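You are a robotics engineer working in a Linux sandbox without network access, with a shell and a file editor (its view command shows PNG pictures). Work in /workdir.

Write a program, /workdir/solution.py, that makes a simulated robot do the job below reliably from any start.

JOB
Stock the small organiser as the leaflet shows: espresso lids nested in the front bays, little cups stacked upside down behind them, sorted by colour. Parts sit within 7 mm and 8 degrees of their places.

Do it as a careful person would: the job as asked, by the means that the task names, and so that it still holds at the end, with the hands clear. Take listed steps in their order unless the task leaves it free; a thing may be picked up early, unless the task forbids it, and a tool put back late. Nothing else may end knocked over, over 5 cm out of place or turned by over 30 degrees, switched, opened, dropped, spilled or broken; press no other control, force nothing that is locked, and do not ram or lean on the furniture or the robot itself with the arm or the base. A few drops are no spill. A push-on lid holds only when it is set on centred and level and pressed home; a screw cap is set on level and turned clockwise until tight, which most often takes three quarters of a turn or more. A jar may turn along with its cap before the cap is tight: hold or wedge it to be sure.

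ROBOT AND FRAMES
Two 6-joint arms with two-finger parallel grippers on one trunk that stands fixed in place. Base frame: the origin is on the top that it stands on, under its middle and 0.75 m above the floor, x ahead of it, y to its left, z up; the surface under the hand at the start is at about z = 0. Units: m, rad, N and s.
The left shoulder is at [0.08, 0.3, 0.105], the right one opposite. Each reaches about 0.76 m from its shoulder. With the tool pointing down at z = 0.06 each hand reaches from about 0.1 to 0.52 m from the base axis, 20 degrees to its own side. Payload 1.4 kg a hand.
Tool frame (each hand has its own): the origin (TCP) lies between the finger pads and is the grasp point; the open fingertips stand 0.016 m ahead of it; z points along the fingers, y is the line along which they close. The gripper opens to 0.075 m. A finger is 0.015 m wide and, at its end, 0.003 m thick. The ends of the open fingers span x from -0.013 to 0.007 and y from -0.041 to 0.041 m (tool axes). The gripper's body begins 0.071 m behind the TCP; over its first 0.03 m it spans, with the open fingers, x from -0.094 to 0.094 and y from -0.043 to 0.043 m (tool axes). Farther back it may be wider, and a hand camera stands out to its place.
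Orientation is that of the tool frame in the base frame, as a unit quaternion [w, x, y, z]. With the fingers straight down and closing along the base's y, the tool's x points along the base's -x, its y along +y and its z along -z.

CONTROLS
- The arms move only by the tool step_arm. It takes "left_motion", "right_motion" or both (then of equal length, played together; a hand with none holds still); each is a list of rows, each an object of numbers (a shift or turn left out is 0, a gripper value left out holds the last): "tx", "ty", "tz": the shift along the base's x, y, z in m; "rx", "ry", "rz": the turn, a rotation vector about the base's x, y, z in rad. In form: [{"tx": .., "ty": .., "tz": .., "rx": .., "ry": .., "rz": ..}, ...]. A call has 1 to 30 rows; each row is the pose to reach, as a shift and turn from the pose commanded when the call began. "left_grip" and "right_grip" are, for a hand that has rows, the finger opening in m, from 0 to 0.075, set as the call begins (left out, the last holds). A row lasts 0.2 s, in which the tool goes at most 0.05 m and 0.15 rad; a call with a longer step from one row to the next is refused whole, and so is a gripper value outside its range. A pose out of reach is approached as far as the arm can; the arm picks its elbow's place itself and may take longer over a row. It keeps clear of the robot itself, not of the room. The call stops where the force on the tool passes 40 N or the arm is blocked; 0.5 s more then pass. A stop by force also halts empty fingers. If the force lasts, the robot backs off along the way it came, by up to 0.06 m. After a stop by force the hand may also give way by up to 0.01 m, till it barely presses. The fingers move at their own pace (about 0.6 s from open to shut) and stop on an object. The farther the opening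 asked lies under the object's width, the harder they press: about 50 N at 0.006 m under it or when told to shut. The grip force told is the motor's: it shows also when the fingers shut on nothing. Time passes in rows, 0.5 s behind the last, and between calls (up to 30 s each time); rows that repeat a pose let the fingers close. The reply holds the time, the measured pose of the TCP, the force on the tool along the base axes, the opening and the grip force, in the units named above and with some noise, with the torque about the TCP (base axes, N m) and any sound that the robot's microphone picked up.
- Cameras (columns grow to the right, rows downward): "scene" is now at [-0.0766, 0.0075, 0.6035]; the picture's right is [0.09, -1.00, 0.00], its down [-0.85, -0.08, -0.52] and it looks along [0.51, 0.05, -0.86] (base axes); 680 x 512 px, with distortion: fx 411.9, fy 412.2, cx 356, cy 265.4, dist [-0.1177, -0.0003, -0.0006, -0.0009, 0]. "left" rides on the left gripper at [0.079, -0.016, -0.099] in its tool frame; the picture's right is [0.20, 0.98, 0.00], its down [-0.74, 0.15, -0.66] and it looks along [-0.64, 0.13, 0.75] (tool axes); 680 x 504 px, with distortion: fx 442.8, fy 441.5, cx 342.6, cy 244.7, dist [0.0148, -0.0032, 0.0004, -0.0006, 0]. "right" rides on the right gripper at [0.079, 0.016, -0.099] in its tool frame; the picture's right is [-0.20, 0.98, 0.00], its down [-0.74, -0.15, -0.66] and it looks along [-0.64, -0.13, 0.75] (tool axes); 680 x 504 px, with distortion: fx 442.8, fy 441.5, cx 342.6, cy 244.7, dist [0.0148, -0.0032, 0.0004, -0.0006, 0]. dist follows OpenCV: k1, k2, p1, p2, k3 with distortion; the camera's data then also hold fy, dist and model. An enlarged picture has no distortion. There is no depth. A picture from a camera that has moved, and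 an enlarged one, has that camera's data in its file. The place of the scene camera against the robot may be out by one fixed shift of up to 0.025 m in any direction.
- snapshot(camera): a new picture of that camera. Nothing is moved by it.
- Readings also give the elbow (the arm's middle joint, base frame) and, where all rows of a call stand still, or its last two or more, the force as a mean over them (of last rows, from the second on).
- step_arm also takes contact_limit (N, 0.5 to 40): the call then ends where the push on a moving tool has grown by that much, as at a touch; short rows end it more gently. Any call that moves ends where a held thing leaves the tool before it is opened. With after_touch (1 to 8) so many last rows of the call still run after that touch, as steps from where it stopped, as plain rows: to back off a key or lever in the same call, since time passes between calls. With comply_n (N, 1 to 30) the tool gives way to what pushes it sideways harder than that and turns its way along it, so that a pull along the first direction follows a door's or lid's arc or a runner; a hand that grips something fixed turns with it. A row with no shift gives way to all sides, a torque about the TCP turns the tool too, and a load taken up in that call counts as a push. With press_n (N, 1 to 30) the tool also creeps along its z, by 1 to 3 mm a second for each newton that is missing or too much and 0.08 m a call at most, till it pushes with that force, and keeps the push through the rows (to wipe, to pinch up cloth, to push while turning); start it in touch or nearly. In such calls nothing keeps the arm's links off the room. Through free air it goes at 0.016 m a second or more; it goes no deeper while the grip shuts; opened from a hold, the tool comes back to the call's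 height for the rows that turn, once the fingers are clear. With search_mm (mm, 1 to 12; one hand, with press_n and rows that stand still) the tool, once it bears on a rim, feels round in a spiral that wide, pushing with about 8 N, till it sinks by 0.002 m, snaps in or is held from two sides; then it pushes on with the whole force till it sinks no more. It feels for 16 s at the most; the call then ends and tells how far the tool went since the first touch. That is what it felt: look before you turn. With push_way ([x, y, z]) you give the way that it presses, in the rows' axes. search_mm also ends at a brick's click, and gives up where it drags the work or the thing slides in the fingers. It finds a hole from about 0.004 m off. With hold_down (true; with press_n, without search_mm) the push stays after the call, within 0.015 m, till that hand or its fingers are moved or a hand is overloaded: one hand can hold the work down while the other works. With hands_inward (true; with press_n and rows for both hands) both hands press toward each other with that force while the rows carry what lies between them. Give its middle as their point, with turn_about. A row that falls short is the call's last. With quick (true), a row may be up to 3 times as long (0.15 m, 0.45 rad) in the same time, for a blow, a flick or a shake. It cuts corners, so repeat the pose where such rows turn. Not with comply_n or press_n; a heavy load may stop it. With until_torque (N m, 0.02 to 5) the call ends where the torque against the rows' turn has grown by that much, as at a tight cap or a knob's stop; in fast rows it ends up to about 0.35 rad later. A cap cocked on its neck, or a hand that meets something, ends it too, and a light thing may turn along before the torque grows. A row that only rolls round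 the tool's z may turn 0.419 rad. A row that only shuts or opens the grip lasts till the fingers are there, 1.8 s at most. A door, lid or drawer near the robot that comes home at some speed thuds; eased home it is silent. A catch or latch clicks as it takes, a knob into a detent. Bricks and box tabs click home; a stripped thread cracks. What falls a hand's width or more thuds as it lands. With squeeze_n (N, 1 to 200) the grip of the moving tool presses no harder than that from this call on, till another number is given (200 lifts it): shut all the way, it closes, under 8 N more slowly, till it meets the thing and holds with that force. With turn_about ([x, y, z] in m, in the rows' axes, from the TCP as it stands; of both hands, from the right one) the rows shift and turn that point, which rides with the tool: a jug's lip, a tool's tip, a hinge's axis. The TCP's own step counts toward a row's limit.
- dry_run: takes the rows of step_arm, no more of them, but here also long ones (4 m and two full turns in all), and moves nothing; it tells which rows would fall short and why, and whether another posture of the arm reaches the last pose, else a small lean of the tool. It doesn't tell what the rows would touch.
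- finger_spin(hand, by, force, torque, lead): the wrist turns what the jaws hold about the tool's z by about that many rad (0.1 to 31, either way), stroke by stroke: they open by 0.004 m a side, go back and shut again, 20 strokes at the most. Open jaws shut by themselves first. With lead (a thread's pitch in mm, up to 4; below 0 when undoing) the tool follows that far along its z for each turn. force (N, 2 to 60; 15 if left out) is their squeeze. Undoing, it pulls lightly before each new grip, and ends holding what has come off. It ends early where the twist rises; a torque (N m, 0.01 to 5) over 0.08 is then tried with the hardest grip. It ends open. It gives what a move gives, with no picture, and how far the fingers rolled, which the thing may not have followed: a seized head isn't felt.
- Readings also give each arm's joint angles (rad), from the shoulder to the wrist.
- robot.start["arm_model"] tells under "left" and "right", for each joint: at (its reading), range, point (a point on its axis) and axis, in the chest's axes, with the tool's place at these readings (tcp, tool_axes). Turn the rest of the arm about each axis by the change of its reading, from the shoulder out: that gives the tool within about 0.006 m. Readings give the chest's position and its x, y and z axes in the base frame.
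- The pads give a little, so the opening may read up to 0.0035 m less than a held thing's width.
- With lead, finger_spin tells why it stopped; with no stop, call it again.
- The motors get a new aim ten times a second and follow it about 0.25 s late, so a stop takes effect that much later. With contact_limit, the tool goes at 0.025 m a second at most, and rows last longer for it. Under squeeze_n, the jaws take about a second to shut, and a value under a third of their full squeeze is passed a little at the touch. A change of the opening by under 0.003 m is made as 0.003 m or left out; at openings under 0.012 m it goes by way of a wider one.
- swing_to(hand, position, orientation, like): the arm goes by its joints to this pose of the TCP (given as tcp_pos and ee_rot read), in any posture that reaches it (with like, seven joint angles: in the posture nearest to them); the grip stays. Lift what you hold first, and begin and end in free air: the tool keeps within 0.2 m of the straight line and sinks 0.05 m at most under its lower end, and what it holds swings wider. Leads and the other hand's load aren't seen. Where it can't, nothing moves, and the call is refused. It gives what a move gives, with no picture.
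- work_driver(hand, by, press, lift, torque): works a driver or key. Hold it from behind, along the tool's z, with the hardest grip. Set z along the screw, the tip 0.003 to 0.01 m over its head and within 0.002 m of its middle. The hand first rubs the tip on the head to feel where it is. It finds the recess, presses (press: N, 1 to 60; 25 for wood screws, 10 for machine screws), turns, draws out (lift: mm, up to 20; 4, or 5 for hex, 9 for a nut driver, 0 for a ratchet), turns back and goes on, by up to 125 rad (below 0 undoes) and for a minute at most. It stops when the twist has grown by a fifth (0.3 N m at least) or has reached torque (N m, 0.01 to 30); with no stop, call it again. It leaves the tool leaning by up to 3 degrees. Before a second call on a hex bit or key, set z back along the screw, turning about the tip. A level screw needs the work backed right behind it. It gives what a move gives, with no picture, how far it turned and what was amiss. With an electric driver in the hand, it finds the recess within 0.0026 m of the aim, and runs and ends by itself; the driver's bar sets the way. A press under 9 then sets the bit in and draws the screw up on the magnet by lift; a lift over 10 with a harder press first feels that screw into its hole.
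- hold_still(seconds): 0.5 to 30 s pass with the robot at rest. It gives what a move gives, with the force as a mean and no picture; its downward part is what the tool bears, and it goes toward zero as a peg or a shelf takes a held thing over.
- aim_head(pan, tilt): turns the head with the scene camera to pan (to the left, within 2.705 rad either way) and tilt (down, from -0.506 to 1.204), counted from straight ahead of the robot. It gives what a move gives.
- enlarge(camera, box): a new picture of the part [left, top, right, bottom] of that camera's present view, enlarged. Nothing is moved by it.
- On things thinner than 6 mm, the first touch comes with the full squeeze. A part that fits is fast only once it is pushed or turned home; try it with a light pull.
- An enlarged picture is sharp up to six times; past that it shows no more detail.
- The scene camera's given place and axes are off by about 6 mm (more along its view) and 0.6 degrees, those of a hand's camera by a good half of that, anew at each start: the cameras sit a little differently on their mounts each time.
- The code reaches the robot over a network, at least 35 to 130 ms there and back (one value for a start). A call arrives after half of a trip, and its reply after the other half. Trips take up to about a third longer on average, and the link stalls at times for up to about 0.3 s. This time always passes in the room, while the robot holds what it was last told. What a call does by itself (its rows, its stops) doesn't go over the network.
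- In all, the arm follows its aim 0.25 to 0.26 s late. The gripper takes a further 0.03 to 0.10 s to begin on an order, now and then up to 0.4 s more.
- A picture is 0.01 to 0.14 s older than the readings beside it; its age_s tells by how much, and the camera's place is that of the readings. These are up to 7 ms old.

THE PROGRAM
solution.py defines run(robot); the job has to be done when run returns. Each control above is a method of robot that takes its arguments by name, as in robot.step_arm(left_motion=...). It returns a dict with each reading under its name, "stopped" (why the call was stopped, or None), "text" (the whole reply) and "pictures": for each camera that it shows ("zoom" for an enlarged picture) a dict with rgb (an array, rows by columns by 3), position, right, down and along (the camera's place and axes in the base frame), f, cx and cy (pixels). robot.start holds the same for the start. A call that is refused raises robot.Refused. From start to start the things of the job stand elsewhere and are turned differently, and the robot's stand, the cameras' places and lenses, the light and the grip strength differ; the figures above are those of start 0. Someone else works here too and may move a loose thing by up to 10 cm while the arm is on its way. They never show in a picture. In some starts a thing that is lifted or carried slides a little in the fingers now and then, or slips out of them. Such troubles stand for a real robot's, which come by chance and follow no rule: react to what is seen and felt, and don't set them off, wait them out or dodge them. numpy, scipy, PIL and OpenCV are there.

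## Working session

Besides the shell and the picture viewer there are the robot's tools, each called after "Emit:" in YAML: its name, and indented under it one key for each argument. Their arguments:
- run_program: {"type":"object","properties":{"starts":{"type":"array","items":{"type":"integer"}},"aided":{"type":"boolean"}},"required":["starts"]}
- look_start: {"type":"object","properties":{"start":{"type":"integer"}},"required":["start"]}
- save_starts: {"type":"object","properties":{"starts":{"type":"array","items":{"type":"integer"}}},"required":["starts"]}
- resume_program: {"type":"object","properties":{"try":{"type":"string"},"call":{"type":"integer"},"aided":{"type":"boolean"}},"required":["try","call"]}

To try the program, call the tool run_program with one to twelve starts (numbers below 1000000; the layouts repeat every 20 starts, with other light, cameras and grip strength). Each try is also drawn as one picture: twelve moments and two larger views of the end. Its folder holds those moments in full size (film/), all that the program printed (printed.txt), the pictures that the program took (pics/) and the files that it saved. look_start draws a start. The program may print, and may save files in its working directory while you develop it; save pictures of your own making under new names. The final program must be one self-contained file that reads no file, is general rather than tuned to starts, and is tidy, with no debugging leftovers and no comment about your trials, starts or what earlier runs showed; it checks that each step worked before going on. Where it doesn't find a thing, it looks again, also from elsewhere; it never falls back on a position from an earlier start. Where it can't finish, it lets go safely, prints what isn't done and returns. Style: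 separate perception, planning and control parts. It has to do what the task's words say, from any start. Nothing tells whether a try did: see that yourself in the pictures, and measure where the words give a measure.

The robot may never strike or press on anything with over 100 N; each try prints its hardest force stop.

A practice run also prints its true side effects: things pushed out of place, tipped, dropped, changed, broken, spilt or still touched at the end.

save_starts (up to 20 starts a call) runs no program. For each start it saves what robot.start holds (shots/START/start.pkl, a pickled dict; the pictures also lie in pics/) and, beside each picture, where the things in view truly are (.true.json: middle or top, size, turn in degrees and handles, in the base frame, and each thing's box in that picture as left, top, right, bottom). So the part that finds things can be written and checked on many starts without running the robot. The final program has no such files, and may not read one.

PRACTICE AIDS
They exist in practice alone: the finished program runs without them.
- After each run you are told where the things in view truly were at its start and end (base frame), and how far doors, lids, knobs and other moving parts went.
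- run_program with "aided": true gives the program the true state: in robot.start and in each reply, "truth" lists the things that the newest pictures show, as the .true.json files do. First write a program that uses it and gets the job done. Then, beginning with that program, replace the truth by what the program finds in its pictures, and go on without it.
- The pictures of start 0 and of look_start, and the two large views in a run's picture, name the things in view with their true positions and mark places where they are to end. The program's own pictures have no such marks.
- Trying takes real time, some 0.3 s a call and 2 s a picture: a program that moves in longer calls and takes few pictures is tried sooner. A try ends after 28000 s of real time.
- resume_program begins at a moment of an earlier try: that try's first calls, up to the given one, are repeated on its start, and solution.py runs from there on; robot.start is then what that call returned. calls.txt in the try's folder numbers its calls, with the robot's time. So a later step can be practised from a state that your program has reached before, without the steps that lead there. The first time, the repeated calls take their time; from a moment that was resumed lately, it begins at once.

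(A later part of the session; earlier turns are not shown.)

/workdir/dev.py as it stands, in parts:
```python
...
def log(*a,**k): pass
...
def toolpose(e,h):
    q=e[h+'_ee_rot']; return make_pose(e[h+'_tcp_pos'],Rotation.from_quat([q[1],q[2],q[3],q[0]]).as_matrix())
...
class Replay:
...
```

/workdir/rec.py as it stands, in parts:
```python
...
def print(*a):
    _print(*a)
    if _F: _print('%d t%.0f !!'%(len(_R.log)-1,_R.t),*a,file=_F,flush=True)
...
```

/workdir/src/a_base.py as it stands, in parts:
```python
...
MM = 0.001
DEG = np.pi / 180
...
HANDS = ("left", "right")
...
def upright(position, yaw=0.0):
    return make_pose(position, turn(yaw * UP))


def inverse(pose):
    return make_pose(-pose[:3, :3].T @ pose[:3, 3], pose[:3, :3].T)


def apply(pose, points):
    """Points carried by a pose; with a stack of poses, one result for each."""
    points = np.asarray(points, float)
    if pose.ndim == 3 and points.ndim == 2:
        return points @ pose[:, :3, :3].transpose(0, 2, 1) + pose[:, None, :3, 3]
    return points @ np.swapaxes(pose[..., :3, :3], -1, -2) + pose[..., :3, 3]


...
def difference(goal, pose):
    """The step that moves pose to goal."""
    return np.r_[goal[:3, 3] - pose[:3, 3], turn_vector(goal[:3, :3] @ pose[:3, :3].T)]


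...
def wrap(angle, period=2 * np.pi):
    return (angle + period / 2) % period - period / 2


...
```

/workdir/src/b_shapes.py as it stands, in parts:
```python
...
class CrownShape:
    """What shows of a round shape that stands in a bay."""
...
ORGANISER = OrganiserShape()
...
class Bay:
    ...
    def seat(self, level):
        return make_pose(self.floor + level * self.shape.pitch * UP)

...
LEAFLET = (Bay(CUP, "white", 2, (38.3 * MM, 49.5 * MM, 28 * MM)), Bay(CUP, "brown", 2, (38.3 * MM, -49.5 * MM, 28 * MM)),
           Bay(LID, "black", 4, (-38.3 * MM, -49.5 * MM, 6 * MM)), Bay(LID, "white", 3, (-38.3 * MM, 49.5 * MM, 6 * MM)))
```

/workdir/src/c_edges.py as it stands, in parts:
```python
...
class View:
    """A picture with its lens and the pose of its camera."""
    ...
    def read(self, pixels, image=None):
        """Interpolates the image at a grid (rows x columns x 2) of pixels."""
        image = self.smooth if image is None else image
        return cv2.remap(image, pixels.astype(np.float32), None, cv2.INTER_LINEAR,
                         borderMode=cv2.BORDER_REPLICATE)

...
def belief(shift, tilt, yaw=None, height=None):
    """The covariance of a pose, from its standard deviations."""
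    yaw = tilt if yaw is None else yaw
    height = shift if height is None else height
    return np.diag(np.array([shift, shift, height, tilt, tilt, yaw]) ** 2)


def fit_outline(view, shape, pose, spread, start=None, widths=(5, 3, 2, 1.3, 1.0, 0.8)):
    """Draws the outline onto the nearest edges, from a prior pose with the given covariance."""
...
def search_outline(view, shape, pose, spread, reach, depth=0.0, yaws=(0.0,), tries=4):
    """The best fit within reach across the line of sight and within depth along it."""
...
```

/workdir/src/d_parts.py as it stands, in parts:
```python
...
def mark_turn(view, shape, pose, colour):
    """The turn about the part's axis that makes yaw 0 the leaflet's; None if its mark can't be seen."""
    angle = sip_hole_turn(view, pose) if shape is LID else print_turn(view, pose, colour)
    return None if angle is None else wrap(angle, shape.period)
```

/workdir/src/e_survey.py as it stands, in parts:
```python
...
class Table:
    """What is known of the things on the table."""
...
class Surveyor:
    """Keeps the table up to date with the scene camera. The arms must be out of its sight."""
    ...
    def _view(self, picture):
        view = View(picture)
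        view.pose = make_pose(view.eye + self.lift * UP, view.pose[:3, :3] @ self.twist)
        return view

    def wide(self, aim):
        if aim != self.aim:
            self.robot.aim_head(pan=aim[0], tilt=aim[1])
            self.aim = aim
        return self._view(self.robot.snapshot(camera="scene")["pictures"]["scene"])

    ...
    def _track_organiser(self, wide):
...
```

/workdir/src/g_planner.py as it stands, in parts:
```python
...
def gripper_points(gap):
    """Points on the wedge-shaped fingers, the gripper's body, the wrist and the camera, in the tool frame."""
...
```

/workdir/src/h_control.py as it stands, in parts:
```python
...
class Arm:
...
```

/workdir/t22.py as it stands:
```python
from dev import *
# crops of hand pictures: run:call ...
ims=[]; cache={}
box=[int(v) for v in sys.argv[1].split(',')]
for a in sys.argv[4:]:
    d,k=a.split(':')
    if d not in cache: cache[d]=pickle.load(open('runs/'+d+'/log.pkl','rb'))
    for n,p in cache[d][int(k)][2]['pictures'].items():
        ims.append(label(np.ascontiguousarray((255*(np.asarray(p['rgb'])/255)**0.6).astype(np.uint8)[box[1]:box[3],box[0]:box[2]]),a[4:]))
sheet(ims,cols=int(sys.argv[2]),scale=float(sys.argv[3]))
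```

View /workdir/v/a.png

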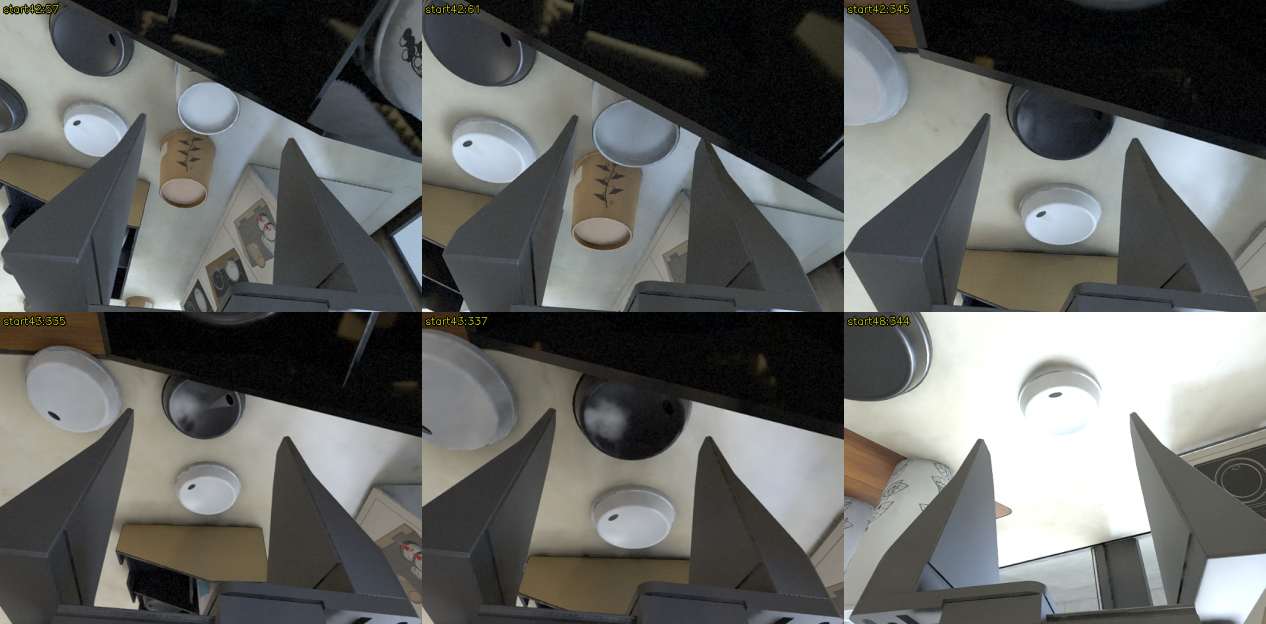

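```bash
cd /workdir; export OMP_NUM_THREADS=1; cat > t27.py <<'E'
import re,sys,glob,numpy as np
np.set_printoptions(precision=1,suppress=True,linewidth=200)
R={}
for f in sorted(sum([glob.glob('runs/'+a+'*/dev.txt') for a in sys.argv[1:]],[])):
    L=open(f).read().split('\n'); 
    for i,l in enumerate(L):
        m=re.search(r'^(\d+) t\d+ BAY s(\S+) v\S+ \[([^\]]*)\] mark (\S+) .*: .(\w+ \w+)',l)
        if m:
            e=np.array(m.group(3).split(),float); h=62 if 'cups' in m.group(5) else 14.8
            top=e[:3]+np.radians([e[4],-e[3],0])*h
            R.setdefault(m.group(5),[]).append((np.r_[float(m.group(2))*100,top,e[3:5],np.nan if m.group(4)=='None' else float(m.group(4))],f[9:16],m.group(1)))
for k,v in R.items():
    a=np.array([x[0] for x in v]); print(k,len(a),'nomark',np.isnan(a[:,-1]).sum()); print('  min',np.nanmin(a,0)); print('  med',np.nanmedian(a,0)); print('  max',np.nanmax(a,0))
    for s in sorted({x[1] for x in v}):
        a=np.array([x[0] for x in v if x[1]==s]); print('     ',s,a.mean(0),'ptp',np.ptp(a,axis=0))
E
python t27.py 017; grep -A12 'BAY s.*white lids' runs/017_start44/dev.txt | grep 'white lids\|TRUE lid' | cut -c1-120 | sed -n 8,40p
```

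```text
white cups 185 nomark 35
  min [80.  -3.5 -3.  -0.9 -0.5 -0.2 -4. ]
  med [91.  -1.8 -0.7 -0.3 -0.1  0.6 -2. ]
  max [94.   0.8  2.3  0.1  0.3  3.4  0. ]
      start42 [92.  -0.9 -0.8 -0.4 -0.1  0.6 -3. ] ptp [2.  1.1 0.9 0.2 0.  0.1 0. ]
      start43 [82.1 -2.4  2.1 -0.1 -0.3  2.   nan] ptp [7.  1.8 0.9 0.3 0.5 2.9 nan]
      start44 [84.2 -1.8 -2.7 -0.2  0.2  2.7  nan] ptp [3.  1.  2.  0.2 0.4 3.1 nan]
      start45 [92.4 -1.3  1.  -0.4 -0.2  0.5 -1.4] ptp [2.  1.4 2.2 0.2 0.1 0.1 2. ]
      start46 [83.9 -2.7  1.  -0.2  0.1  3.1  nan] ptp [7.  2.1 1.6 0.1 0.2 2.8 nan]
      start47 [92.2 -1.3 -0.7 -0.2 -0.1  0.1 -1.9] ptp [2.  1.4 0.2 0.2 0.  0.1 1. ]
      start48 [92.8 -2.1  0.7 -0.5 -0.2  0.7 -2. ] ptp [2.  1.4 1.9 0.  0.  0.1 0. ]
      start50 [90.  -1.1  0.5 -0.4 -0.2  0.5 -1.2] ptp [4.  0.6 1.4 0.6 0.3 0.5 1. ]
      start51 [93.2 -2.  -0.9 -0.3 -0.1  0.4  0. ] ptp [1.  0.3 1.3 0.1 0.  0.  0. ]
      start52 [85.3 -1.5 -1.3 -0.3 -0.4  2.3 -1.3] ptp [2.  2.7 0.5 0.3 0.5 2.3 2. ]
brown cups 155 nomark 60
  min [77.  -4.3 -3.1 -0.5 -0.1  0.5 -4. ]
  med [83.  -2.8 -0.  -0.3  0.2  2.4 -2. ]
  max [89.   0.1  1.6  0.1  0.6  3.3  0. ]
      start42 [86.7 -2.7  1.  -0.5  0.1  0.9  nan] ptp [3.  0.6 1.  0.2 0.6 2.3 nan]
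      start43 [83.1 -3.1  0.  -0.1  0.2  2.  -3.1] ptp [2.  2.2 0.7 0.1 0.1 0.2 1. ]
      start44 [88.9 -2.2  1.3 -0.4  0.3  0.9 -1. ] ptp [1.  1.6 1.7 0.1 0.  0.4 0. ]
      start45 [82.1 -3.3  0.1 -0.5  0.2  3.1  nan] ptp [5.  2.2 1.2 0.3 0.1 0.3 nan]
      start46 [85.2 -0.  -0.3  0.   0.3  1.7  nan] ptp [2.  0.6 0.6 0.3 0.2 0.5 nan]
      start47 [77.5 -2.4  0.1 -0.3  0.2  2.8  nan] ptp [7.  1.1 1.  0.3 0.1 0.2 nan]
      start48 [83.2 -4.1 -1.9 -0.5  0.2  3.2  nan] ptp [1.  1.8 3.6 0.1 0.3 1.7 nan]
      start50 [83.7 -2.   0.5 -0.2  0.3  2.4  nan] ptp [3.  2.2 1.5 0.1 0.  0.2 nan]
      start51 [86.1 -2.7 -0.2 -0.3  0.   0.7  nan] ptp [3.  0.1 0.7 0.3 0.1 2.3 nan]
      start52 [81.  -3.3 -2.9 -0.3  0.2  2.4  nan] ptp [6.  1.3 2.9 0.1 0.1 0.1 nan]
black lids 127 nomark 0
  min [ 59.   -2.5  -2.1  -0.3  -1.3   0.6 -11. ]
  med [79.  -1.   0.3 -0.1  0.2  2.1  0. ]
  max [87.   2.4  2.9  0.1  2.   5.6  1. ]
      start42 [81.  -0.8 -0.4 -0.2  0.5  2.2 -0.4] ptp [11.   0.9  2.4  0.2  0.5  0.3  1. ]
      start43 [84.2 -0.8 -0.7 -0.1  1.2  0.9 -0.3] ptp [12.   1.6  2.9  0.1  2.1  1.2  1. ]
      start44 [75.6  0.2  0.9 -0.1 -0.5  2.6 -0.5] ptp [12.   1.1  1.1  0.   0.9  0.3 12. ]
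      start45 [79.  -1.4  1.3 -0.2  0.3  2.1  0.2] ptp [12.   0.5  0.6  0.   0.4  0.5  1. ]
      start46 [79.2 -1.6  0.2 -0.1  0.3  1.9  0. ] ptp [13.   1.   0.4  0.   0.4  0.6  0. ]
      start47 [74.1 -0.8  0.6 -0.1 -0.6  2.  -0.1] ptp [20.   3.4  0.6  0.1  1.1  4.3  1. ]
      start48 [77.1 -0.4  0.1 -0.2  0.4  3.1 -0.9] ptp [14.   0.8  2.8  0.1  1.8  0.3  1. ]
      start50 [72.6 -2.   1.4 -0.2 -0.   1.7  0.5] ptp [20.   1.5  2.9  0.1  0.7  0.6  1. ]
      start51 [79.3  0.4  0.1 -0.2  0.   2.7 -0.5] ptp [17.   1.3  0.9  0.1  1.1  0.4  1. ]
      start52 [83.9  0.8 -0.9  0.   0.6  1.2  0. ] ptp [12.   2.6  2.8  0.3  2.1  2.1  0. ]
white lids 47 nomark 0
  min [68.  -2.8 -1.6  0.1 -1.2 -5.6 -5. ]
  med [82.  -1.3 -0.2  0.3  0.7 -0.9 -1. ]
  max [87.   0.7  1.8  0.4  2.  -0.1  5. ]
      start42 [85.   0.1  0.3  0.2  1.1 -0.4 -1. ] ptp [3.  0.6 1.5 0.2 0.9 0.3 0. ]
      start43 [81.6 -1.7 -0.1  0.4  0.1 -1.5 -0.4] ptp [5.  0.3 0.4 0.1 0.3 0.1 1. ]
      start44 [73.2 -1.4 -0.3  0.3 -0.4 -3.4  1.6] ptp [11.   2.5  1.6  0.1  1.2  3.9  6. ]
      start45 [84.  -0.   0.1  0.2  1.2 -0.8 -1. ] ptp [3.  2.1 1.1 0.3 0.4 0.2 0. ]
      start46 [81.8 -1.   0.8  0.3  0.5 -1.3 -0.5] ptp [1.  2.2 2.2 0.  0.4 0.1 1. ]
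      start47 [84.6 -1.7 -1.1  0.3  1.  -0.8 -0.7] ptp [4.  1.  1.6 0.1 0.3 0.2 1. ]
      start48 [79.2 -0.9  0.4  0.2  0.4 -0.9 -0.2] ptp [3.  1.5 1.6 0.2 0.8 0.3 2. ]
      start50 [84.  -1.7 -1.   0.3  1.4 -0.5 -2.5] ptp [4.  1.6 1.  0.  0.9 0.8 4. ]
      start51 [80.  -0.8 -0.2  0.2  0.9 -0.7 -1. ] ptp [0.  0.4 0.8 0.2 0.6 0.1 3. ]
      start52 [82.  -1.8 -0.2  0.4  0.3 -1.4 -0.2] ptp [2.  0.8 1.  0.1 0.5 0.1 1. ]
      TRUE lid [1.  0.2] z 6 yaw -12 tilt 0 
      TRUE lid [1.  0.2] z 16 yaw -1 tilt 0 
      TRUE lid [1.  0.2] z 21 yaw 1 tilt 0 
      TRUE lid [1.  0.2] z 11 yaw 0 tilt 0 
      TRUE lid [ 0.6 -0.8] z 6 yaw -1 tilt 0
387 t592 BAY s0.69 v1.00 [-1.2 -0.2  0.3 -0.5 -5.5 -0. ] mark 5 {'bay': 'white lids'}
      TRUE lid [1.  1.2] z 6 yaw -12 tilt 0 
      TRUE lid [1.  0.2] z 16 yaw -1 tilt 0 
      TRUE lid [-0.   0.1] z 21 yaw 1 tilt 0 
      TRUE lid [-0.   1.1] z 11 yaw 0 tilt 0 
      TRUE lid [-0.4 -0.8] z 6 yaw 1 tilt 0 
      TRUE lid [-2.5  0.1] z 11 yaw 3 tilt 3
407 t623 BAY s0.68 v1.00 [-1.2 -0.3  0.3 -0.5 -5.6 -0. ] mark 5 {'bay': 'white lids'}
      TRUE lid [1.  1.2] z 6 yaw -12 tilt 0 
      TRUE lid [1.  0.2] z 16 yaw -1 tilt 0 
      TRUE lid [-0.   0.1] z 21 yaw 1 tilt 0 
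      TRUE lid [-0.   1.1] z 11 yaw 0 tilt 0 
      TRUE lid [-0.4 -0.8] z 6 yaw 1 tilt 0 
      TRUE lid [-2.5  0.1] z 11 yaw 3 tilt 3
433 t658 BAY s0.72 v1.00 [ 0.5  0.3  0.3 -1.2 -2.4 -0. ] mark 0 {'bay': 'white lids'}
      TRUE lid [1.  1.2] z 6 yaw -12 tilt 0 
      TRUE lid [1.  0.2] z 16 yaw -1 tilt 0 
      TRUE lid [-0.   0.1] z 21 yaw 1 tilt 0 
      TRUE lid [-0.   1.1] z 11 yaw 0 tilt 0 
      TRUE lid [-0.5  0.2] z 6 yaw 1 tilt 0 
      TRUE lid [-0.5  0.2] z 19 yaw -1 tilt 1 
      TRUE lid [-2.5  0.1] z 10 yaw 3 tilt 4
```

```bash
cd /workdir; export OMP_NUM_THREADS=1; python t22.py 0,0,680,512 3 0.62 017_start44:191 017_start44:433 017_start52:496 017_start48:468 017_start42:502 017_start45:471
```

```text
(no output)
```

View /workdir/v/a.png

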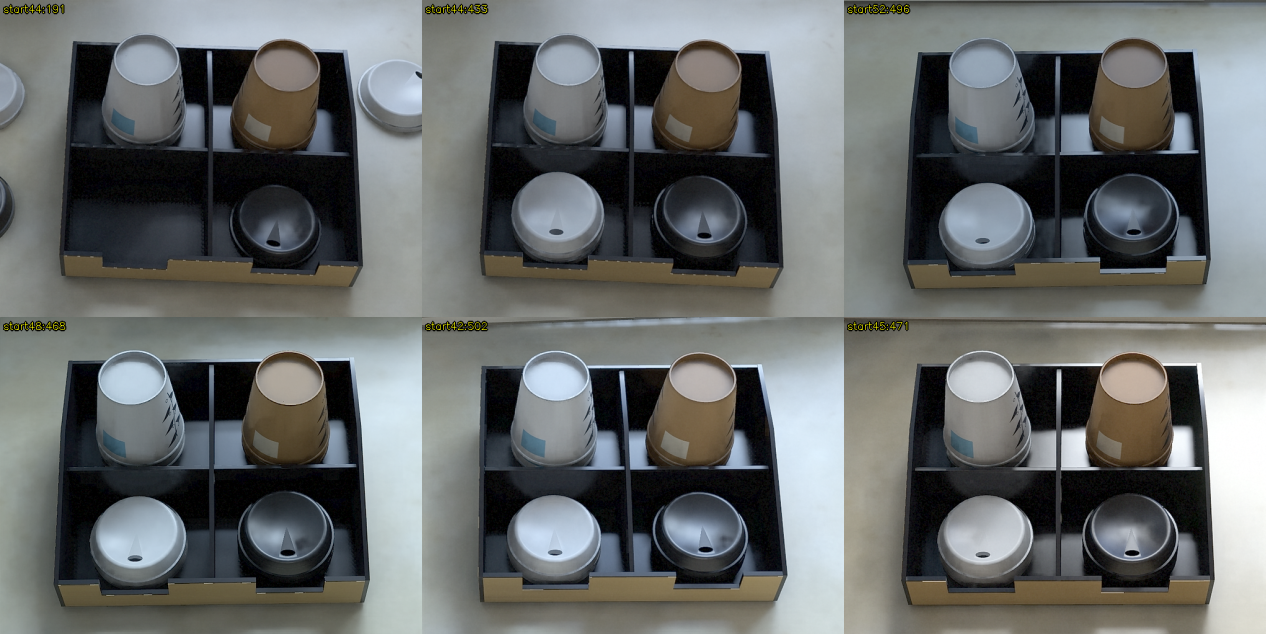

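```bash
cd /workdir; export OMP_NUM_THREADS=1; grep -n -A14 'class Replay' dev.py; cat > t28.py <<'E'
# collects the inspection pictures of runs with the truth
from dev import *
import re
out=[]
for d in sorted(sum([glob.glob('runs/'+a+'*') for a in sys.argv[1:]],[])):
    r=Replay.__new__(Replay); r.rec=pickle.load(open(d+'/log.pkl','rb')); r.start=r.rec[0][2]
    r.k=[k for k,x in enumerate(r.rec) if x[0]=='aim_head'][0]-1
    t=Table(); s=Surveyor(r,t); s._track_organiser(s.wide(s.AIMS[0]))
    L=open(d+'/dev.txt').read().split('\n'); seen=set()
    for i,l in enumerate(L):
        if ' insp ' in l:
            k=int(l.split()[0]); m=next(re.search(r'org \[([^\]]*)\] (\S+)',x) for x in L[i:] if 'survey org' in x)
            org=upright(np.r_[np.array(m.group(1).split(),float)*MM,0],float(m.group(2))*DEG)
            T=r.rec[k][2]['truth']; T=T if isinstance(T,list) else T['things']
            o=[x for x in T if x['name']=='small organiser'][0]; O=upright((*o['centre'][:2],0),(o['yaw']+90)*DEG)
            st={b:[] for b in range(4)}
            for x in T:
                if x['name'] in('espresso lid','little paper cup'):
                    p=apply(inverse(O),x['centre'])
                    for b,bay in enumerate(LEAFLET):
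                        if np.all(np.abs(p-bay.floor)[:2]<0.03) and p[2]<0.1: st[b].append((p[2],p,x['yaw']-o['yaw'],x['tilt']))
            key=tuple(len(v) for v in st.values())
            if key in seen: continue
            seen.add(key); pic=r.rec[k][2]['pictures']['zoom']
            out.append((d[5:],k,pic,s._view(pic).pose,org,{b:sorted(v,key=lambda q:q[0]) for b,v in st.items()}))
    print(d,len(out))
pickle.dump(out,open('insp.pkl','wb'))
E
python t28.py 017
cat > t29.py <<'E'
from dev import *
np.set_printoptions(precision=1)
D=pickle.load(open('insp.pkl','rb')); R={}
for d,k,pic,pose,org,st in D:
    close=View(pic,pose)
    O=fit_outline(close, ORGANISER, org, belief(2 * MM, 0.05 * DEG, 1 * DEG, 0.2 * MM)).pose
    for b,bay in enumerate(LEAFLET):
        if not st[b] or (b<3 and st[b+1] and len(st[b+1])>1): continue
        _,p,yaw,tilt=st[b][-1]; seat=O@bay.seat(len(st[b])-1)
        for name,shape,tl in (('crown',CrownShape(bay.shape),3),('whole',bay.shape,3),('whole1',bay.shape,1)):
            fit=search_outline(close,shape,seat,belief(4*MM,tl*DEG,height=1*MM),8*MM)
            a=mark_turn(close,bay.shape,fit.pose,bay.colour)
            mid=apply(inverse(O)@fit.pose,(0,0,bay.shape.height/2))
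            R.setdefault((str(bay),name),[]).append(np.r_[fit.support*100,(mid-p)/MM,difference(fit.pose,seat)[3:5]/DEG,np.nan if a is None else wrap(a-yaw*DEG,bay.shape.period)/DEG])
for k,v in R.items():
    a=np.array(v); print(k,len(a),'nomark',np.isnan(a[:,-1]).sum(),'\n   min',np.nanmin(a,0),'med',np.nanmedian(a,0),'max',np.nanmax(a,0))
E
python t29.py
```

```text
61:class Replay:
62-    class Refused(Exception): pass
63-    def __init__(s,d):
64-        s.rec=pickle.load(open(glob.glob(f'/workdir/runs/{d}*/log.pkl')[0],'rb')); s.start=s.rec[0][2]; s.k=0
65-    def __getattr__(s,n):
66-        def g(**a):
67-            s.k+=1
68-            if s.k>=len(s.rec): raise SystemExit('end of log')
69-            assert s.rec[s.k][0]==n,(s.k,n,s.rec[s.k][0])
70-            return s.rec[s.k][2]
71-        return g
runs/017_start42 11
runs/017_start43 22
runs/017_start44 33
runs/017_start45 44
runs/017_start46 55
runs/017_start47 66
runs/017_start48 77
runs/017_start50 88
runs/017_start51 99
runs/017_start52 110
('white cups', 'crown') 30 nomark 7 
   min [80.  -2.6 -0.6 -0.8 -0.5 -0.1 -3. ] med [90.9 -0.1 -0.2 -0.3 -0.1  0.6 -2. ] max [94.3  0.5  0.3  0.   0.3  3.4 -1. ]
('white cups', 'whole') 30 nomark 0 
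   min [65.4  0.7 -0.4 -2.2 -0.2 -3.3 -3. ] med [81.3  1.5  0.1 -1.4  0.1 -1.4 -1. ] max [85.1  2.7  0.6 -0.2  0.6  0.6  0. ]
('white cups', 'whole1') 30 nomark 0 
   min [68.3  0.1 -0.4 -2.3 -0.2 -1.4 -3. ] med [81.6  2.1  0.1 -1.6  0.1 -1.2 -1. ] max [85.2  2.7  0.7 -0.4  0.3  0.5  0. ]
('brown cups', 'crown') 30 nomark 13 
   min [77.2 -2.9 -0.3 -0.5 -0.1  0.5 -5. ] med [84.2 -1.5  0.3 -0.3  0.2  2.2 -2. ] max [88.9  0.3  1.   0.1  0.6  3.3  0. ]
('brown cups', 'whole') 30 nomark 1 
   min [60.6 -2.5 -1.  -2.4 -1.  -3.2 -3. ] med [69.8  1.2 -0.  -1.2 -0.1 -1.2 -1. ] max [76.6  2.9  0.6 -0.1  0.2  2.3  0. ]
('brown cups', 'whole1') 30 nomark 0 
   min [61.5 -1.2 -0.7 -2.2 -0.4 -1.5 -3. ] med [70.2  1.2 -0.  -1.1 -0.  -0.2 -1. ] max [75.   2.7  0.4 -0.4  0.1  1.1  0. ]
('black lids', 'crown') 50 nomark 0 
   min [59.7 -1.7 -0.6 -1.6 -0.7  0.6 -2. ] med [78.5 -0.6  0.2  0.2  0.2  2.1 -1. ] max [87.4  0.5  1.6  0.8  2.   5.3  1. ]
('black lids', 'whole') 50 nomark 15 
   min [45.8 -1.4 -0.5 -2.4 -0.8  0.6 -1. ] med [58.  -0.4  0.1 -0.2  0.8  2.9 -1. ] max [66.2  2.5  1.4  0.8  3.4 11.2 49. ]
('black lids', 'whole1') 50 nomark 1 
   min [44.6 -1.8 -0.5 -1.4 -0.6 -1.  -1. ] med [57.6 -0.4  0.3 -0.1  0.2  1.5 -1. ] max [64.9  4.3  1.5  0.7  1.8  2.3  1. ]
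('white lids', 'crown') 30 nomark 0 
   min [68.6 -1.5 -1.  -2.3 -1.2 -5.5 -2. ] med [82.3 -0.8 -0.3  0.2  0.7 -0.9 -0. ] max [86.6  0.6  0.4  0.8  2.  -0.1  2. ]
('white lids', 'whole') 30 nomark 1 
   min [58.4 -1.4 -1.4 -2.9 -0.9 -3.4 -2. ] med [64.  -0.6 -0.4 -0.   0.9 -0.8 -1. ] max [70.5  1.8  0.8  0.6  2.8  7.9  0. ]
('white lids', 'whole1') 30 nomark 0 
   min [57.5 -1.4 -1.  -2.7 -1.3 -1.2 -2. ] med [64.1 -0.7 -0.3  0.1  0.4 -0.6 -0. ] max [70.6  1.2  0.4  0.7  1.2  0.2  2. ]
```

```bash
cd /workdir; export OMP_NUM_THREADS=1; python - <<'E'
from dev import *
rec=pickle.load(open('runs/017_start44/log.pkl','rb'))
for k in list(range(179,192))+list(range(374,388)):
    n,a,r=rec[k]; T=r.get('truth'); T=T if isinstance(T,list) or T is None else T['things']
    h='left' if k>300 else 'right'
    print(k,n,r.get('time_s'),r.get(h+'_finger_gap'),r.get(h+'_force'),[(t['centre'],t['yaw'],t['tilt']) for t in T or [] if t['name']=='espresso lid' and abs(t['centre'][0]-0.23)<0.05 and abs(t['centre'][1]+(0.13 if k<300 else 0.03))<0.03],[l for l in r['text'].split('\n') if 'sound' in l or 'hear' in l])
E
awk '$1>=362 && $1<=387' runs/017_start44/dev.txt | cut -c1-130 | grep -v cups
```

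```text
179 snapshot None None None [([0.202, -0.128, 0.081], -93.0, 1)] []
180 step_arm 285.5 0.0644 [-0.5, 1.0, 1.8] [([0.23, -0.128, 0.064], -91.0, 2)] []
181 snapshot None None None [([0.23, -0.128, 0.064], -91.0, 2)] []
182 step_arm 287.0 0.0643 [-0.9, 0.6, 1.0] [([0.231, -0.129, 0.038], -104.0, 3)] []
183 step_arm 287.9 0.0643 [0.7, 0.6, 0.9] [([0.231, -0.129, 0.025], -104.0, 3)] []
184 step_arm 288.9 0.0643 [-0.6, 0.1, -0.3] [([0.231, -0.129, 0.018], -104.0, 3)] []
185 step_arm 289.9 0.0683 [0.5, -0.1, 0.4] [([0.231, -0.129, 0.014], -104.0, 0)] []
186 step_arm 291.4 0.0683 [1.1, -0.3, -0.7] [([0.231, -0.129, 0.014], -104.0, 0)] []
187 step_arm 292.2 0.075 [-0.1, 0.1, -1.7] [([0.231, -0.129, 0.014], -104.0, 0)] []
188 step_arm 297.4 0.075 [0.5, 0.6, -0.5] [([0.231, -0.129, 0.014], -104.0, 0)] []
189 step_arm 298.1 0.075 [-0.7, 0.5, -0.2] [([0.231, -0.129, 0.014], -104.0, 0)] []
190 snapshot None None None [([0.231, -0.129, 0.014], -104.0, 0)] []
191 enlarge None None None [([0.231, -0.129, 0.014], -104.0, 0)] []
374 snapshot None None None [([0.234, -0.031, 0.014], -93.0, 0), ([0.204, -0.024, 0.08], -91.0, 1)] []
375 step_arm 577.9 0.075 [-0.4, 0.2, 1.4] [([0.234, -0.031, 0.014], -93.0, 0), ([0.234, -0.033, 0.065], -92.0, 1)] []
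376 step_arm 578.6 0.075 [-0.3, -1.1, 0.2] [([0.234, -0.031, 0.014], -93.0, 0), ([0.234, -0.031, 0.062], -92.0, 1)] []
377 snapshot None None None [([0.234, -0.031, 0.014], -93.0, 0), ([0.234, -0.031, 0.062], -92.0, 1)] []
378 step_arm 579.8 0.075 [-1.0, 0.5, -0.7] [([0.234, -0.031, 0.014], -93.0, 0), ([0.235, -0.03, 0.042], -92.0, 0)] []
379 step_arm 580.8 0.075 [0.6, -0.5, 0.3] [([0.234, -0.031, 0.014], -93.0, 0), ([0.234, -0.03, 0.029], -92.0, 1)] []
380 step_arm 581.9 0.075 [0.3, 0.1, -0.1] [([0.234, -0.03, 0.014], -93.0, 0), ([0.234, -0.029, 0.019], -92.0, 1)] []
381 step_arm 582.9 0.075 [1.1, -1.0, 0.5] [([0.233, -0.031, 0.014], -91.0, 0), ([0.231, -0.03, 0.02], -89.0, 3)] []
382 step_arm 584.5 0.075 [0.1, -0.5, 0.2] [([0.233, -0.031, 0.014], -91.0, 0), ([0.231, -0.03, 0.02], -89.0, 3)] []
383 step_arm 585.7 0.075 [-0.5, -0.7, -0.5] [([0.233, -0.031, 0.014], -91.0, 0), ([0.231, -0.03, 0.02], -89.0, 3)] []
384 step_arm 590.9 0.075 [-0.1, 0.6, 0.1] [([0.233, -0.031, 0.014], -91.0, 0), ([0.231, -0.03, 0.02], -89.0, 3)] []
385 step_arm 591.6 0.075 [-0.6, -0.4, 0.1] [([0.233, -0.031, 0.014], -91.0, 0), ([0.231, -0.03, 0.02], -89.0, 3)] []
386 snapshot None None None [([0.233, -0.031, 0.014], -91.0, 0), ([0.231, -0.03, 0.02], -89.0, 3)] []
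387 enlarge None None None [([0.233, -0.031, 0.014], -91.0, 0), ([0.231, -0.03, 0.02], -89.0, 3)] []
364 t564 locate s0.63 v1.00 [-1.   1.5 -0.   0.8 -1.6  0.1] {'again': False}
364 t564 mark mark 1
366 t566 locate s0.61 v1.00 [ 0.5 -0.7  1.  -0.4 -0.2 -0. ] {'again': True}
366 t566 mark mark -2
367 t567 down [-0.8 -3.4 -9.9 -0.4 -0.   0.1] gap 75.0/0.1 Fz 0.3
368 t568 down [ 0.  -0.3 -1.3 -0.2  0.1  0.1] gap 75.0/0.1 Fz 2.5
370 t570 grip [ 1.   0.8 -0.9  0.  -0.2  0. ] gap 64.4/20.8 Fz 3.5
372 t571 held s0.72 v0.86 [-0.6 -1.5  0.7 -1.   0.2  0. ] gap 64.4/20.2 Fz 0.1 mark 0
374 t576 held s0.85 v0.86 [-0.4 -0.1  0.5 -0.9 -0.4  0. ] gap 64.4/21.0 Fz 1.0 mark 0
374 t576 locate s0.63 v0.50 [ 0.5 -2.   1.   0.2  0.2 -0.3] {'again': False}
377 t579 held s0.84 v0.86 [ 0.2 -0.1 -0.1 -0.  -0.1 -0. ] gap 64.4/20.6 Fz -1.5 mark 0
377 t579 locate s0.65 v0.35 [-0.6  0.9 -0.5  0.3 -0.1  0.3] {'again': True}
378 t580 down [ -0.6  -0.4 -21.4   0.1  -0.1   0.1] gap 64.4/21.1 Fz -0.2
379 t581 down [-0.1  0.2 -8.4 -0.1  0.   0. ] gap 64.4/20.5 Fz 0.5
380 t582 down [ 0.3 -1.3  1.2 -0.1  0.  -0.1] gap 64.4/21.2 Fz 0.5
381 t583 open [-0.1 -0.8  0.9 -0.1  0.   0. ] gap 68.4/0.0 Fz 0.9
387 t592 insp s0.72 v1.00 [-0.5  0.6 -0.1  0.  -0.  -0.3]
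387 t592 BAY s0.79 v1.00 [-0.7  0.5 -0.1 -0.7  2.6  0. ] mark 1 {'bay': 'black lids'}
387 t592 BAY s0.69 v1.00 [-1.2 -0.2  0.3 -0.5 -5.5 -0. ] mark 5 {'bay': 'white lids'}
387 t592 survey org [275.1 -68.7] -2.5 loose 1 all True 
387 t592 MOVE white lid at (0.240, 0.198) left lean -0 yaw -32 -> -90 [130. 120.] cost 8.1
```

```bash
cd /workdir; export OMP_NUM_THREADS=1; cat > t30.py <<'E'
from dev import *
exec(open('rec.py').read())
np.set_printoptions(precision=0)
out=[]
for d in sorted(sum([glob.glob('runs/'+a+'*') for a in sys.argv[1:]],[])):
    r=Replay.__new__(Replay); r.rec=pickle.load(open(d+'/log.pkl','rb')); r.start=r.rec[0][2]
    M={h:Arm(r,h).model for h in HANDS}
    for k,(n,a,e) in enumerate(r.rec):
        if n!='step_arm': continue
        h='left' if 'left_motion' in a else 'right'; m=M[h]; T=toolpose(e,h); P=apply(T,gripper_points(e[h+'_finger_gap']))
        own=np.linalg.norm(P[:,:2]-m.foot,axis=1); mast=np.linalg.norm(P[:,:2],axis=1)
        el=np.array(e[h+'_elbow']); sh=m.points[1]*[0,0,1]+np.r_[m.foot,0]+(np.r_[el[:2]-m.foot,0]*0)
        t=np.clip((P-sh)@(el-sh)/np.dot(el-sh,el-sh),0,1); up=np.linalg.norm(P-sh-t[:,None]*(el-sh),axis=1)
        body="robot's body" in e['text']
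        if body or own.min()<0.085 or mast.min()<0.075 or up.min()<0.08:
            out.append((d[9:],k,h,'BODY' if body else '',own.min()*1e3,apply(inverse(T),P[own.argmin()])*1e3,P[own.argmin(),2]*1e3,mast.min()*1e3,P[mast.argmin(),2]*1e3,up.min()*1e3,apply(inverse(T),P[up.argmin()])*1e3,T[:3,3]*1e3))
for o in sorted(out,key=lambda o:(o[3]=='',o[4]))[:45]: print('%s %d %s %4s own %.0f %s z%.0f | mast %.0f z%.0f | upper %.0f %s | tcp %s'%o)
print(len(out),'min mast ok',sorted(round(o[7]) for o in out if not o[3])[:20])
E
python t30.py 017
```

```text
start52 406 left BODY own 37 [ 102.   34. -120.] z135 | mast 215 z250 | upper 46 [ 102.   34. -120.] | tcp [195. 198.  46.]
start52 405 left BODY own 37 [ 102.   34. -120.] z135 | mast 215 z250 | upper 46 [ 102.   34. -120.] | tcp [195. 198.  46.]
start52 407 left BODY own 37 [ 102.   34. -120.] z135 | mast 215 z250 | upper 46 [ 102.   34. -120.] | tcp [195. 198.  46.]
start52 408 left BODY own 37 [ 102.   34. -120.] z135 | mast 215 z250 | upper 46 [ 102.   34. -120.] | tcp [195. 198.  46.]
start45 317 left BODY own 63 [-35.  61. -58.] z127 | mast 131 z167 | upper 67 [-35.  59. -49.] | tcp [145. 204.  64.]
start45 315 left BODY own 63 [-35.  62. -58.] z127 | mast 131 z167 | upper 67 [-35.  59. -49.] | tcp [145. 204.  64.]
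start45 316 left BODY own 63 [-35.  62. -58.] z127 | mast 131 z167 | upper 67 [-35.  59. -49.] | tcp [145. 204.  64.]
start45 314 left BODY own 63 [-35.  62. -58.] z127 | mast 131 z167 | upper 67 [-35.  59. -49.] | tcp [145. 204.  64.]
start45 306 left BODY own 65 [-14.  62. -58.] z129 | mast 154 z193 | upper 69 [-14.  59. -49.] | tcp [148. 210.  71.]
start45 304 left BODY own 65 [-14.  62. -58.] z129 | mast 154 z193 | upper 69 [-14.  59. -49.] | tcp [148. 210.  71.]
start45 305 left BODY own 65 [-14.  62. -58.] z129 | mast 154 z193 | upper 69 [-14.  59. -49.] | tcp [148. 210.  71.]
start45 303 left BODY own 65 [-14.  62. -58.] z129 | mast 154 z193 | upper 69 [-14.  59. -49.] | tcp [148. 210.  71.]
start47 426 left BODY own 147 [-55. -56. -58.] z98 | mast 37 z229 | upper 147 [-35. -56. -58.] | tcp [137. 103.  66.]
start47 427 left BODY own 147 [-55. -56. -58.] z98 | mast 37 z229 | upper 147 [-35. -56. -58.] | tcp [137. 103.  66.]
start47 424 left BODY own 147 [-55. -56. -58.] z98 | mast 38 z229 | upper 147 [-35. -56. -58.] | tcp [138. 103.  66.]
start47 425 left BODY own 147 [-55. -56. -58.] z98 | mast 37 z229 | upper 147 [-35. -56. -58.] | tcp [138. 103.  66.]
start47 434 left BODY own 150 [  7. -56. -71.] z162 | mast 24 z142 | upper 156 [  7. -56. -71.] | tcp [116.  92. 100.]
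start47 436 left BODY own 150 [  7. -56. -71.] z162 | mast 24 z142 | upper 156 [  7. -56. -71.] | tcp [116.  92. 100.]
start47 437 left BODY own 150 [  7. -56. -71.] z162 | mast 24 z142 | upper 156 [  7. -56. -71.] | tcp [116.  92. 100.]
start47 435 left BODY own 151 [  7. -56. -71.] z162 | mast 24 z142 | upper 156 [  7. -56. -71.] | tcp [116.  92. 100.]
start44 215 left      own 53 [ 102.   -0. -120.] z250 | mast 356 z250 | upper 91 [ 102.   -0. -120.] | tcp [121. 461. 147.]
start44 83 left      own 54 [ 102.    0. -120.] z258 | mast 357 z259 | upper 94 [ 102.    0. -120.] | tcp [120. 464. 156.]
start51 333 left      own 55 [ 102.   34. -120.] z221 | mast 199 z216 | upper 84 [ 102.   34. -120.] | tcp [203. 210. 120.]
start47 454 right      own 55 [ 102.   34. -120.] z210 | mast 124 z207 | upper 86 [ 102.   34. -120.] | tcp [ 154. -135.  123.]
start43 390 left      own 56 [ 102.   34. -120.] z217 | mast 193 z216 | upper 87 [ 102.   34. -120.] | tcp [200. 208. 120.]
start44 336 left      own 56 [ 102.    0. -120.] z257 | mast 359 z258 | upper 92 [ 102.    0. -120.] | tcp [124. 461. 153.]
start44 287 left      own 56 [ 102.   -0. -120.] z253 | mast 359 z253 | upper 92 [ 102.   -0. -120.] | tcp [122. 463. 148.]
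start44 405 left      own 56 [ 102.   -0. -120.] z255 | mast 359 z256 | upper 92 [ 102.   -0. -120.] | tcp [124. 462. 150.]
start44 164 left      own 56 [ 102.    0. -120.] z254 | mast 359 z255 | upper 92 [ 102.    0. -120.] | tcp [120. 464. 151.]
start44 431 left      own 56 [ 102.   -0. -120.] z257 | mast 359 z258 | upper 93 [ 102.   -0. -120.] | tcp [123. 463. 153.]
start44 430 left      own 57 [ 102.    0. -120.] z257 | mast 354 z258 | upper 93 [ 102.    0. -120.] | tcp [146. 453. 153.]
start44 404 left      own 57 [ 102.   -0. -120.] z255 | mast 354 z255 | upper 93 [ 102.   -0. -120.] | tcp [145. 452. 150.]
start52 410 left      own 57 [ 102.  -34. -120.] z244 | mast 362 z244 | upper 97 [ 102.  -34. -120.] | tcp [101. 488. 158.]
start44 311 left      own 57 [ 102.   -0. -120.] z251 | mast 360 z252 | upper 92 [ 102.   -0. -120.] | tcp [121. 463. 146.]
start44 82 left      own 57 [ 102.    0. -120.] z256 | mast 349 z257 | upper 95 [ 102.    0. -120.] | tcp [166. 444. 155.]
start46 269 right      own 57 [ 102.   34. -120.] z222 | mast 140 z202 | upper 88 [ 102.   34. -120.] | tcp [ 165. -163.  124.]
start52 343 left      own 58 [ 102.  -34. -120.] z247 | mast 363 z247 | upper 98 [ 102.  -34. -120.] | tcp [ 99. 489. 160.]
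start44 335 left      own 58 [ 102.    0. -120.] z256 | mast 355 z257 | upper 93 [ 102.    0. -120.] | tcp [146. 453. 152.]
start52 317 left      own 58 [ 102.  -34. -120.] z244 | mast 363 z244 | upper 97 [ 102.  -34. -120.] | tcp [101. 488. 157.]
start52 445 left      own 58 [ 102.  -34. -120.] z245 | mast 363 z245 | upper 98 [ 102.  -34. -120.] | tcp [ 99. 489. 158.]
start52 494 left      own 58 [ 102.  -34. -120.] z246 | mast 363 z246 | upper 98 [ 102.  -34. -120.] | tcp [100. 489. 159.]
start52 468 left      own 59 [ 102.  -34. -120.] z246 | mast 364 z246 | upper 98 [ 102.  -34. -120.] | tcp [101. 489. 160.]
start52 191 left      own 59 [ 102.  -34. -120.] z250 | mast 364 z250 | upper 99 [ 102.  -34. -120.] | tcp [102. 489. 162.]
start52 136 left      own 60 [ 102.  -34. -120.] z243 | mast 364 z243 | upper 98 [ 102.  -34. -120.] | tcp [102. 489. 156.]
start52 16 left      own 60 [ 102.  -34. -120.] z244 | mast 361 z244 | upper 99 [ 102.  -34. -120.] | tcp [117. 482. 156.]
765 min mast ok [39, 40, 40, 40, 40, 40, 41, 44, 44, 45, 45, 45, 47, 47, 49, 50, 50, 50, 50, 51]
```

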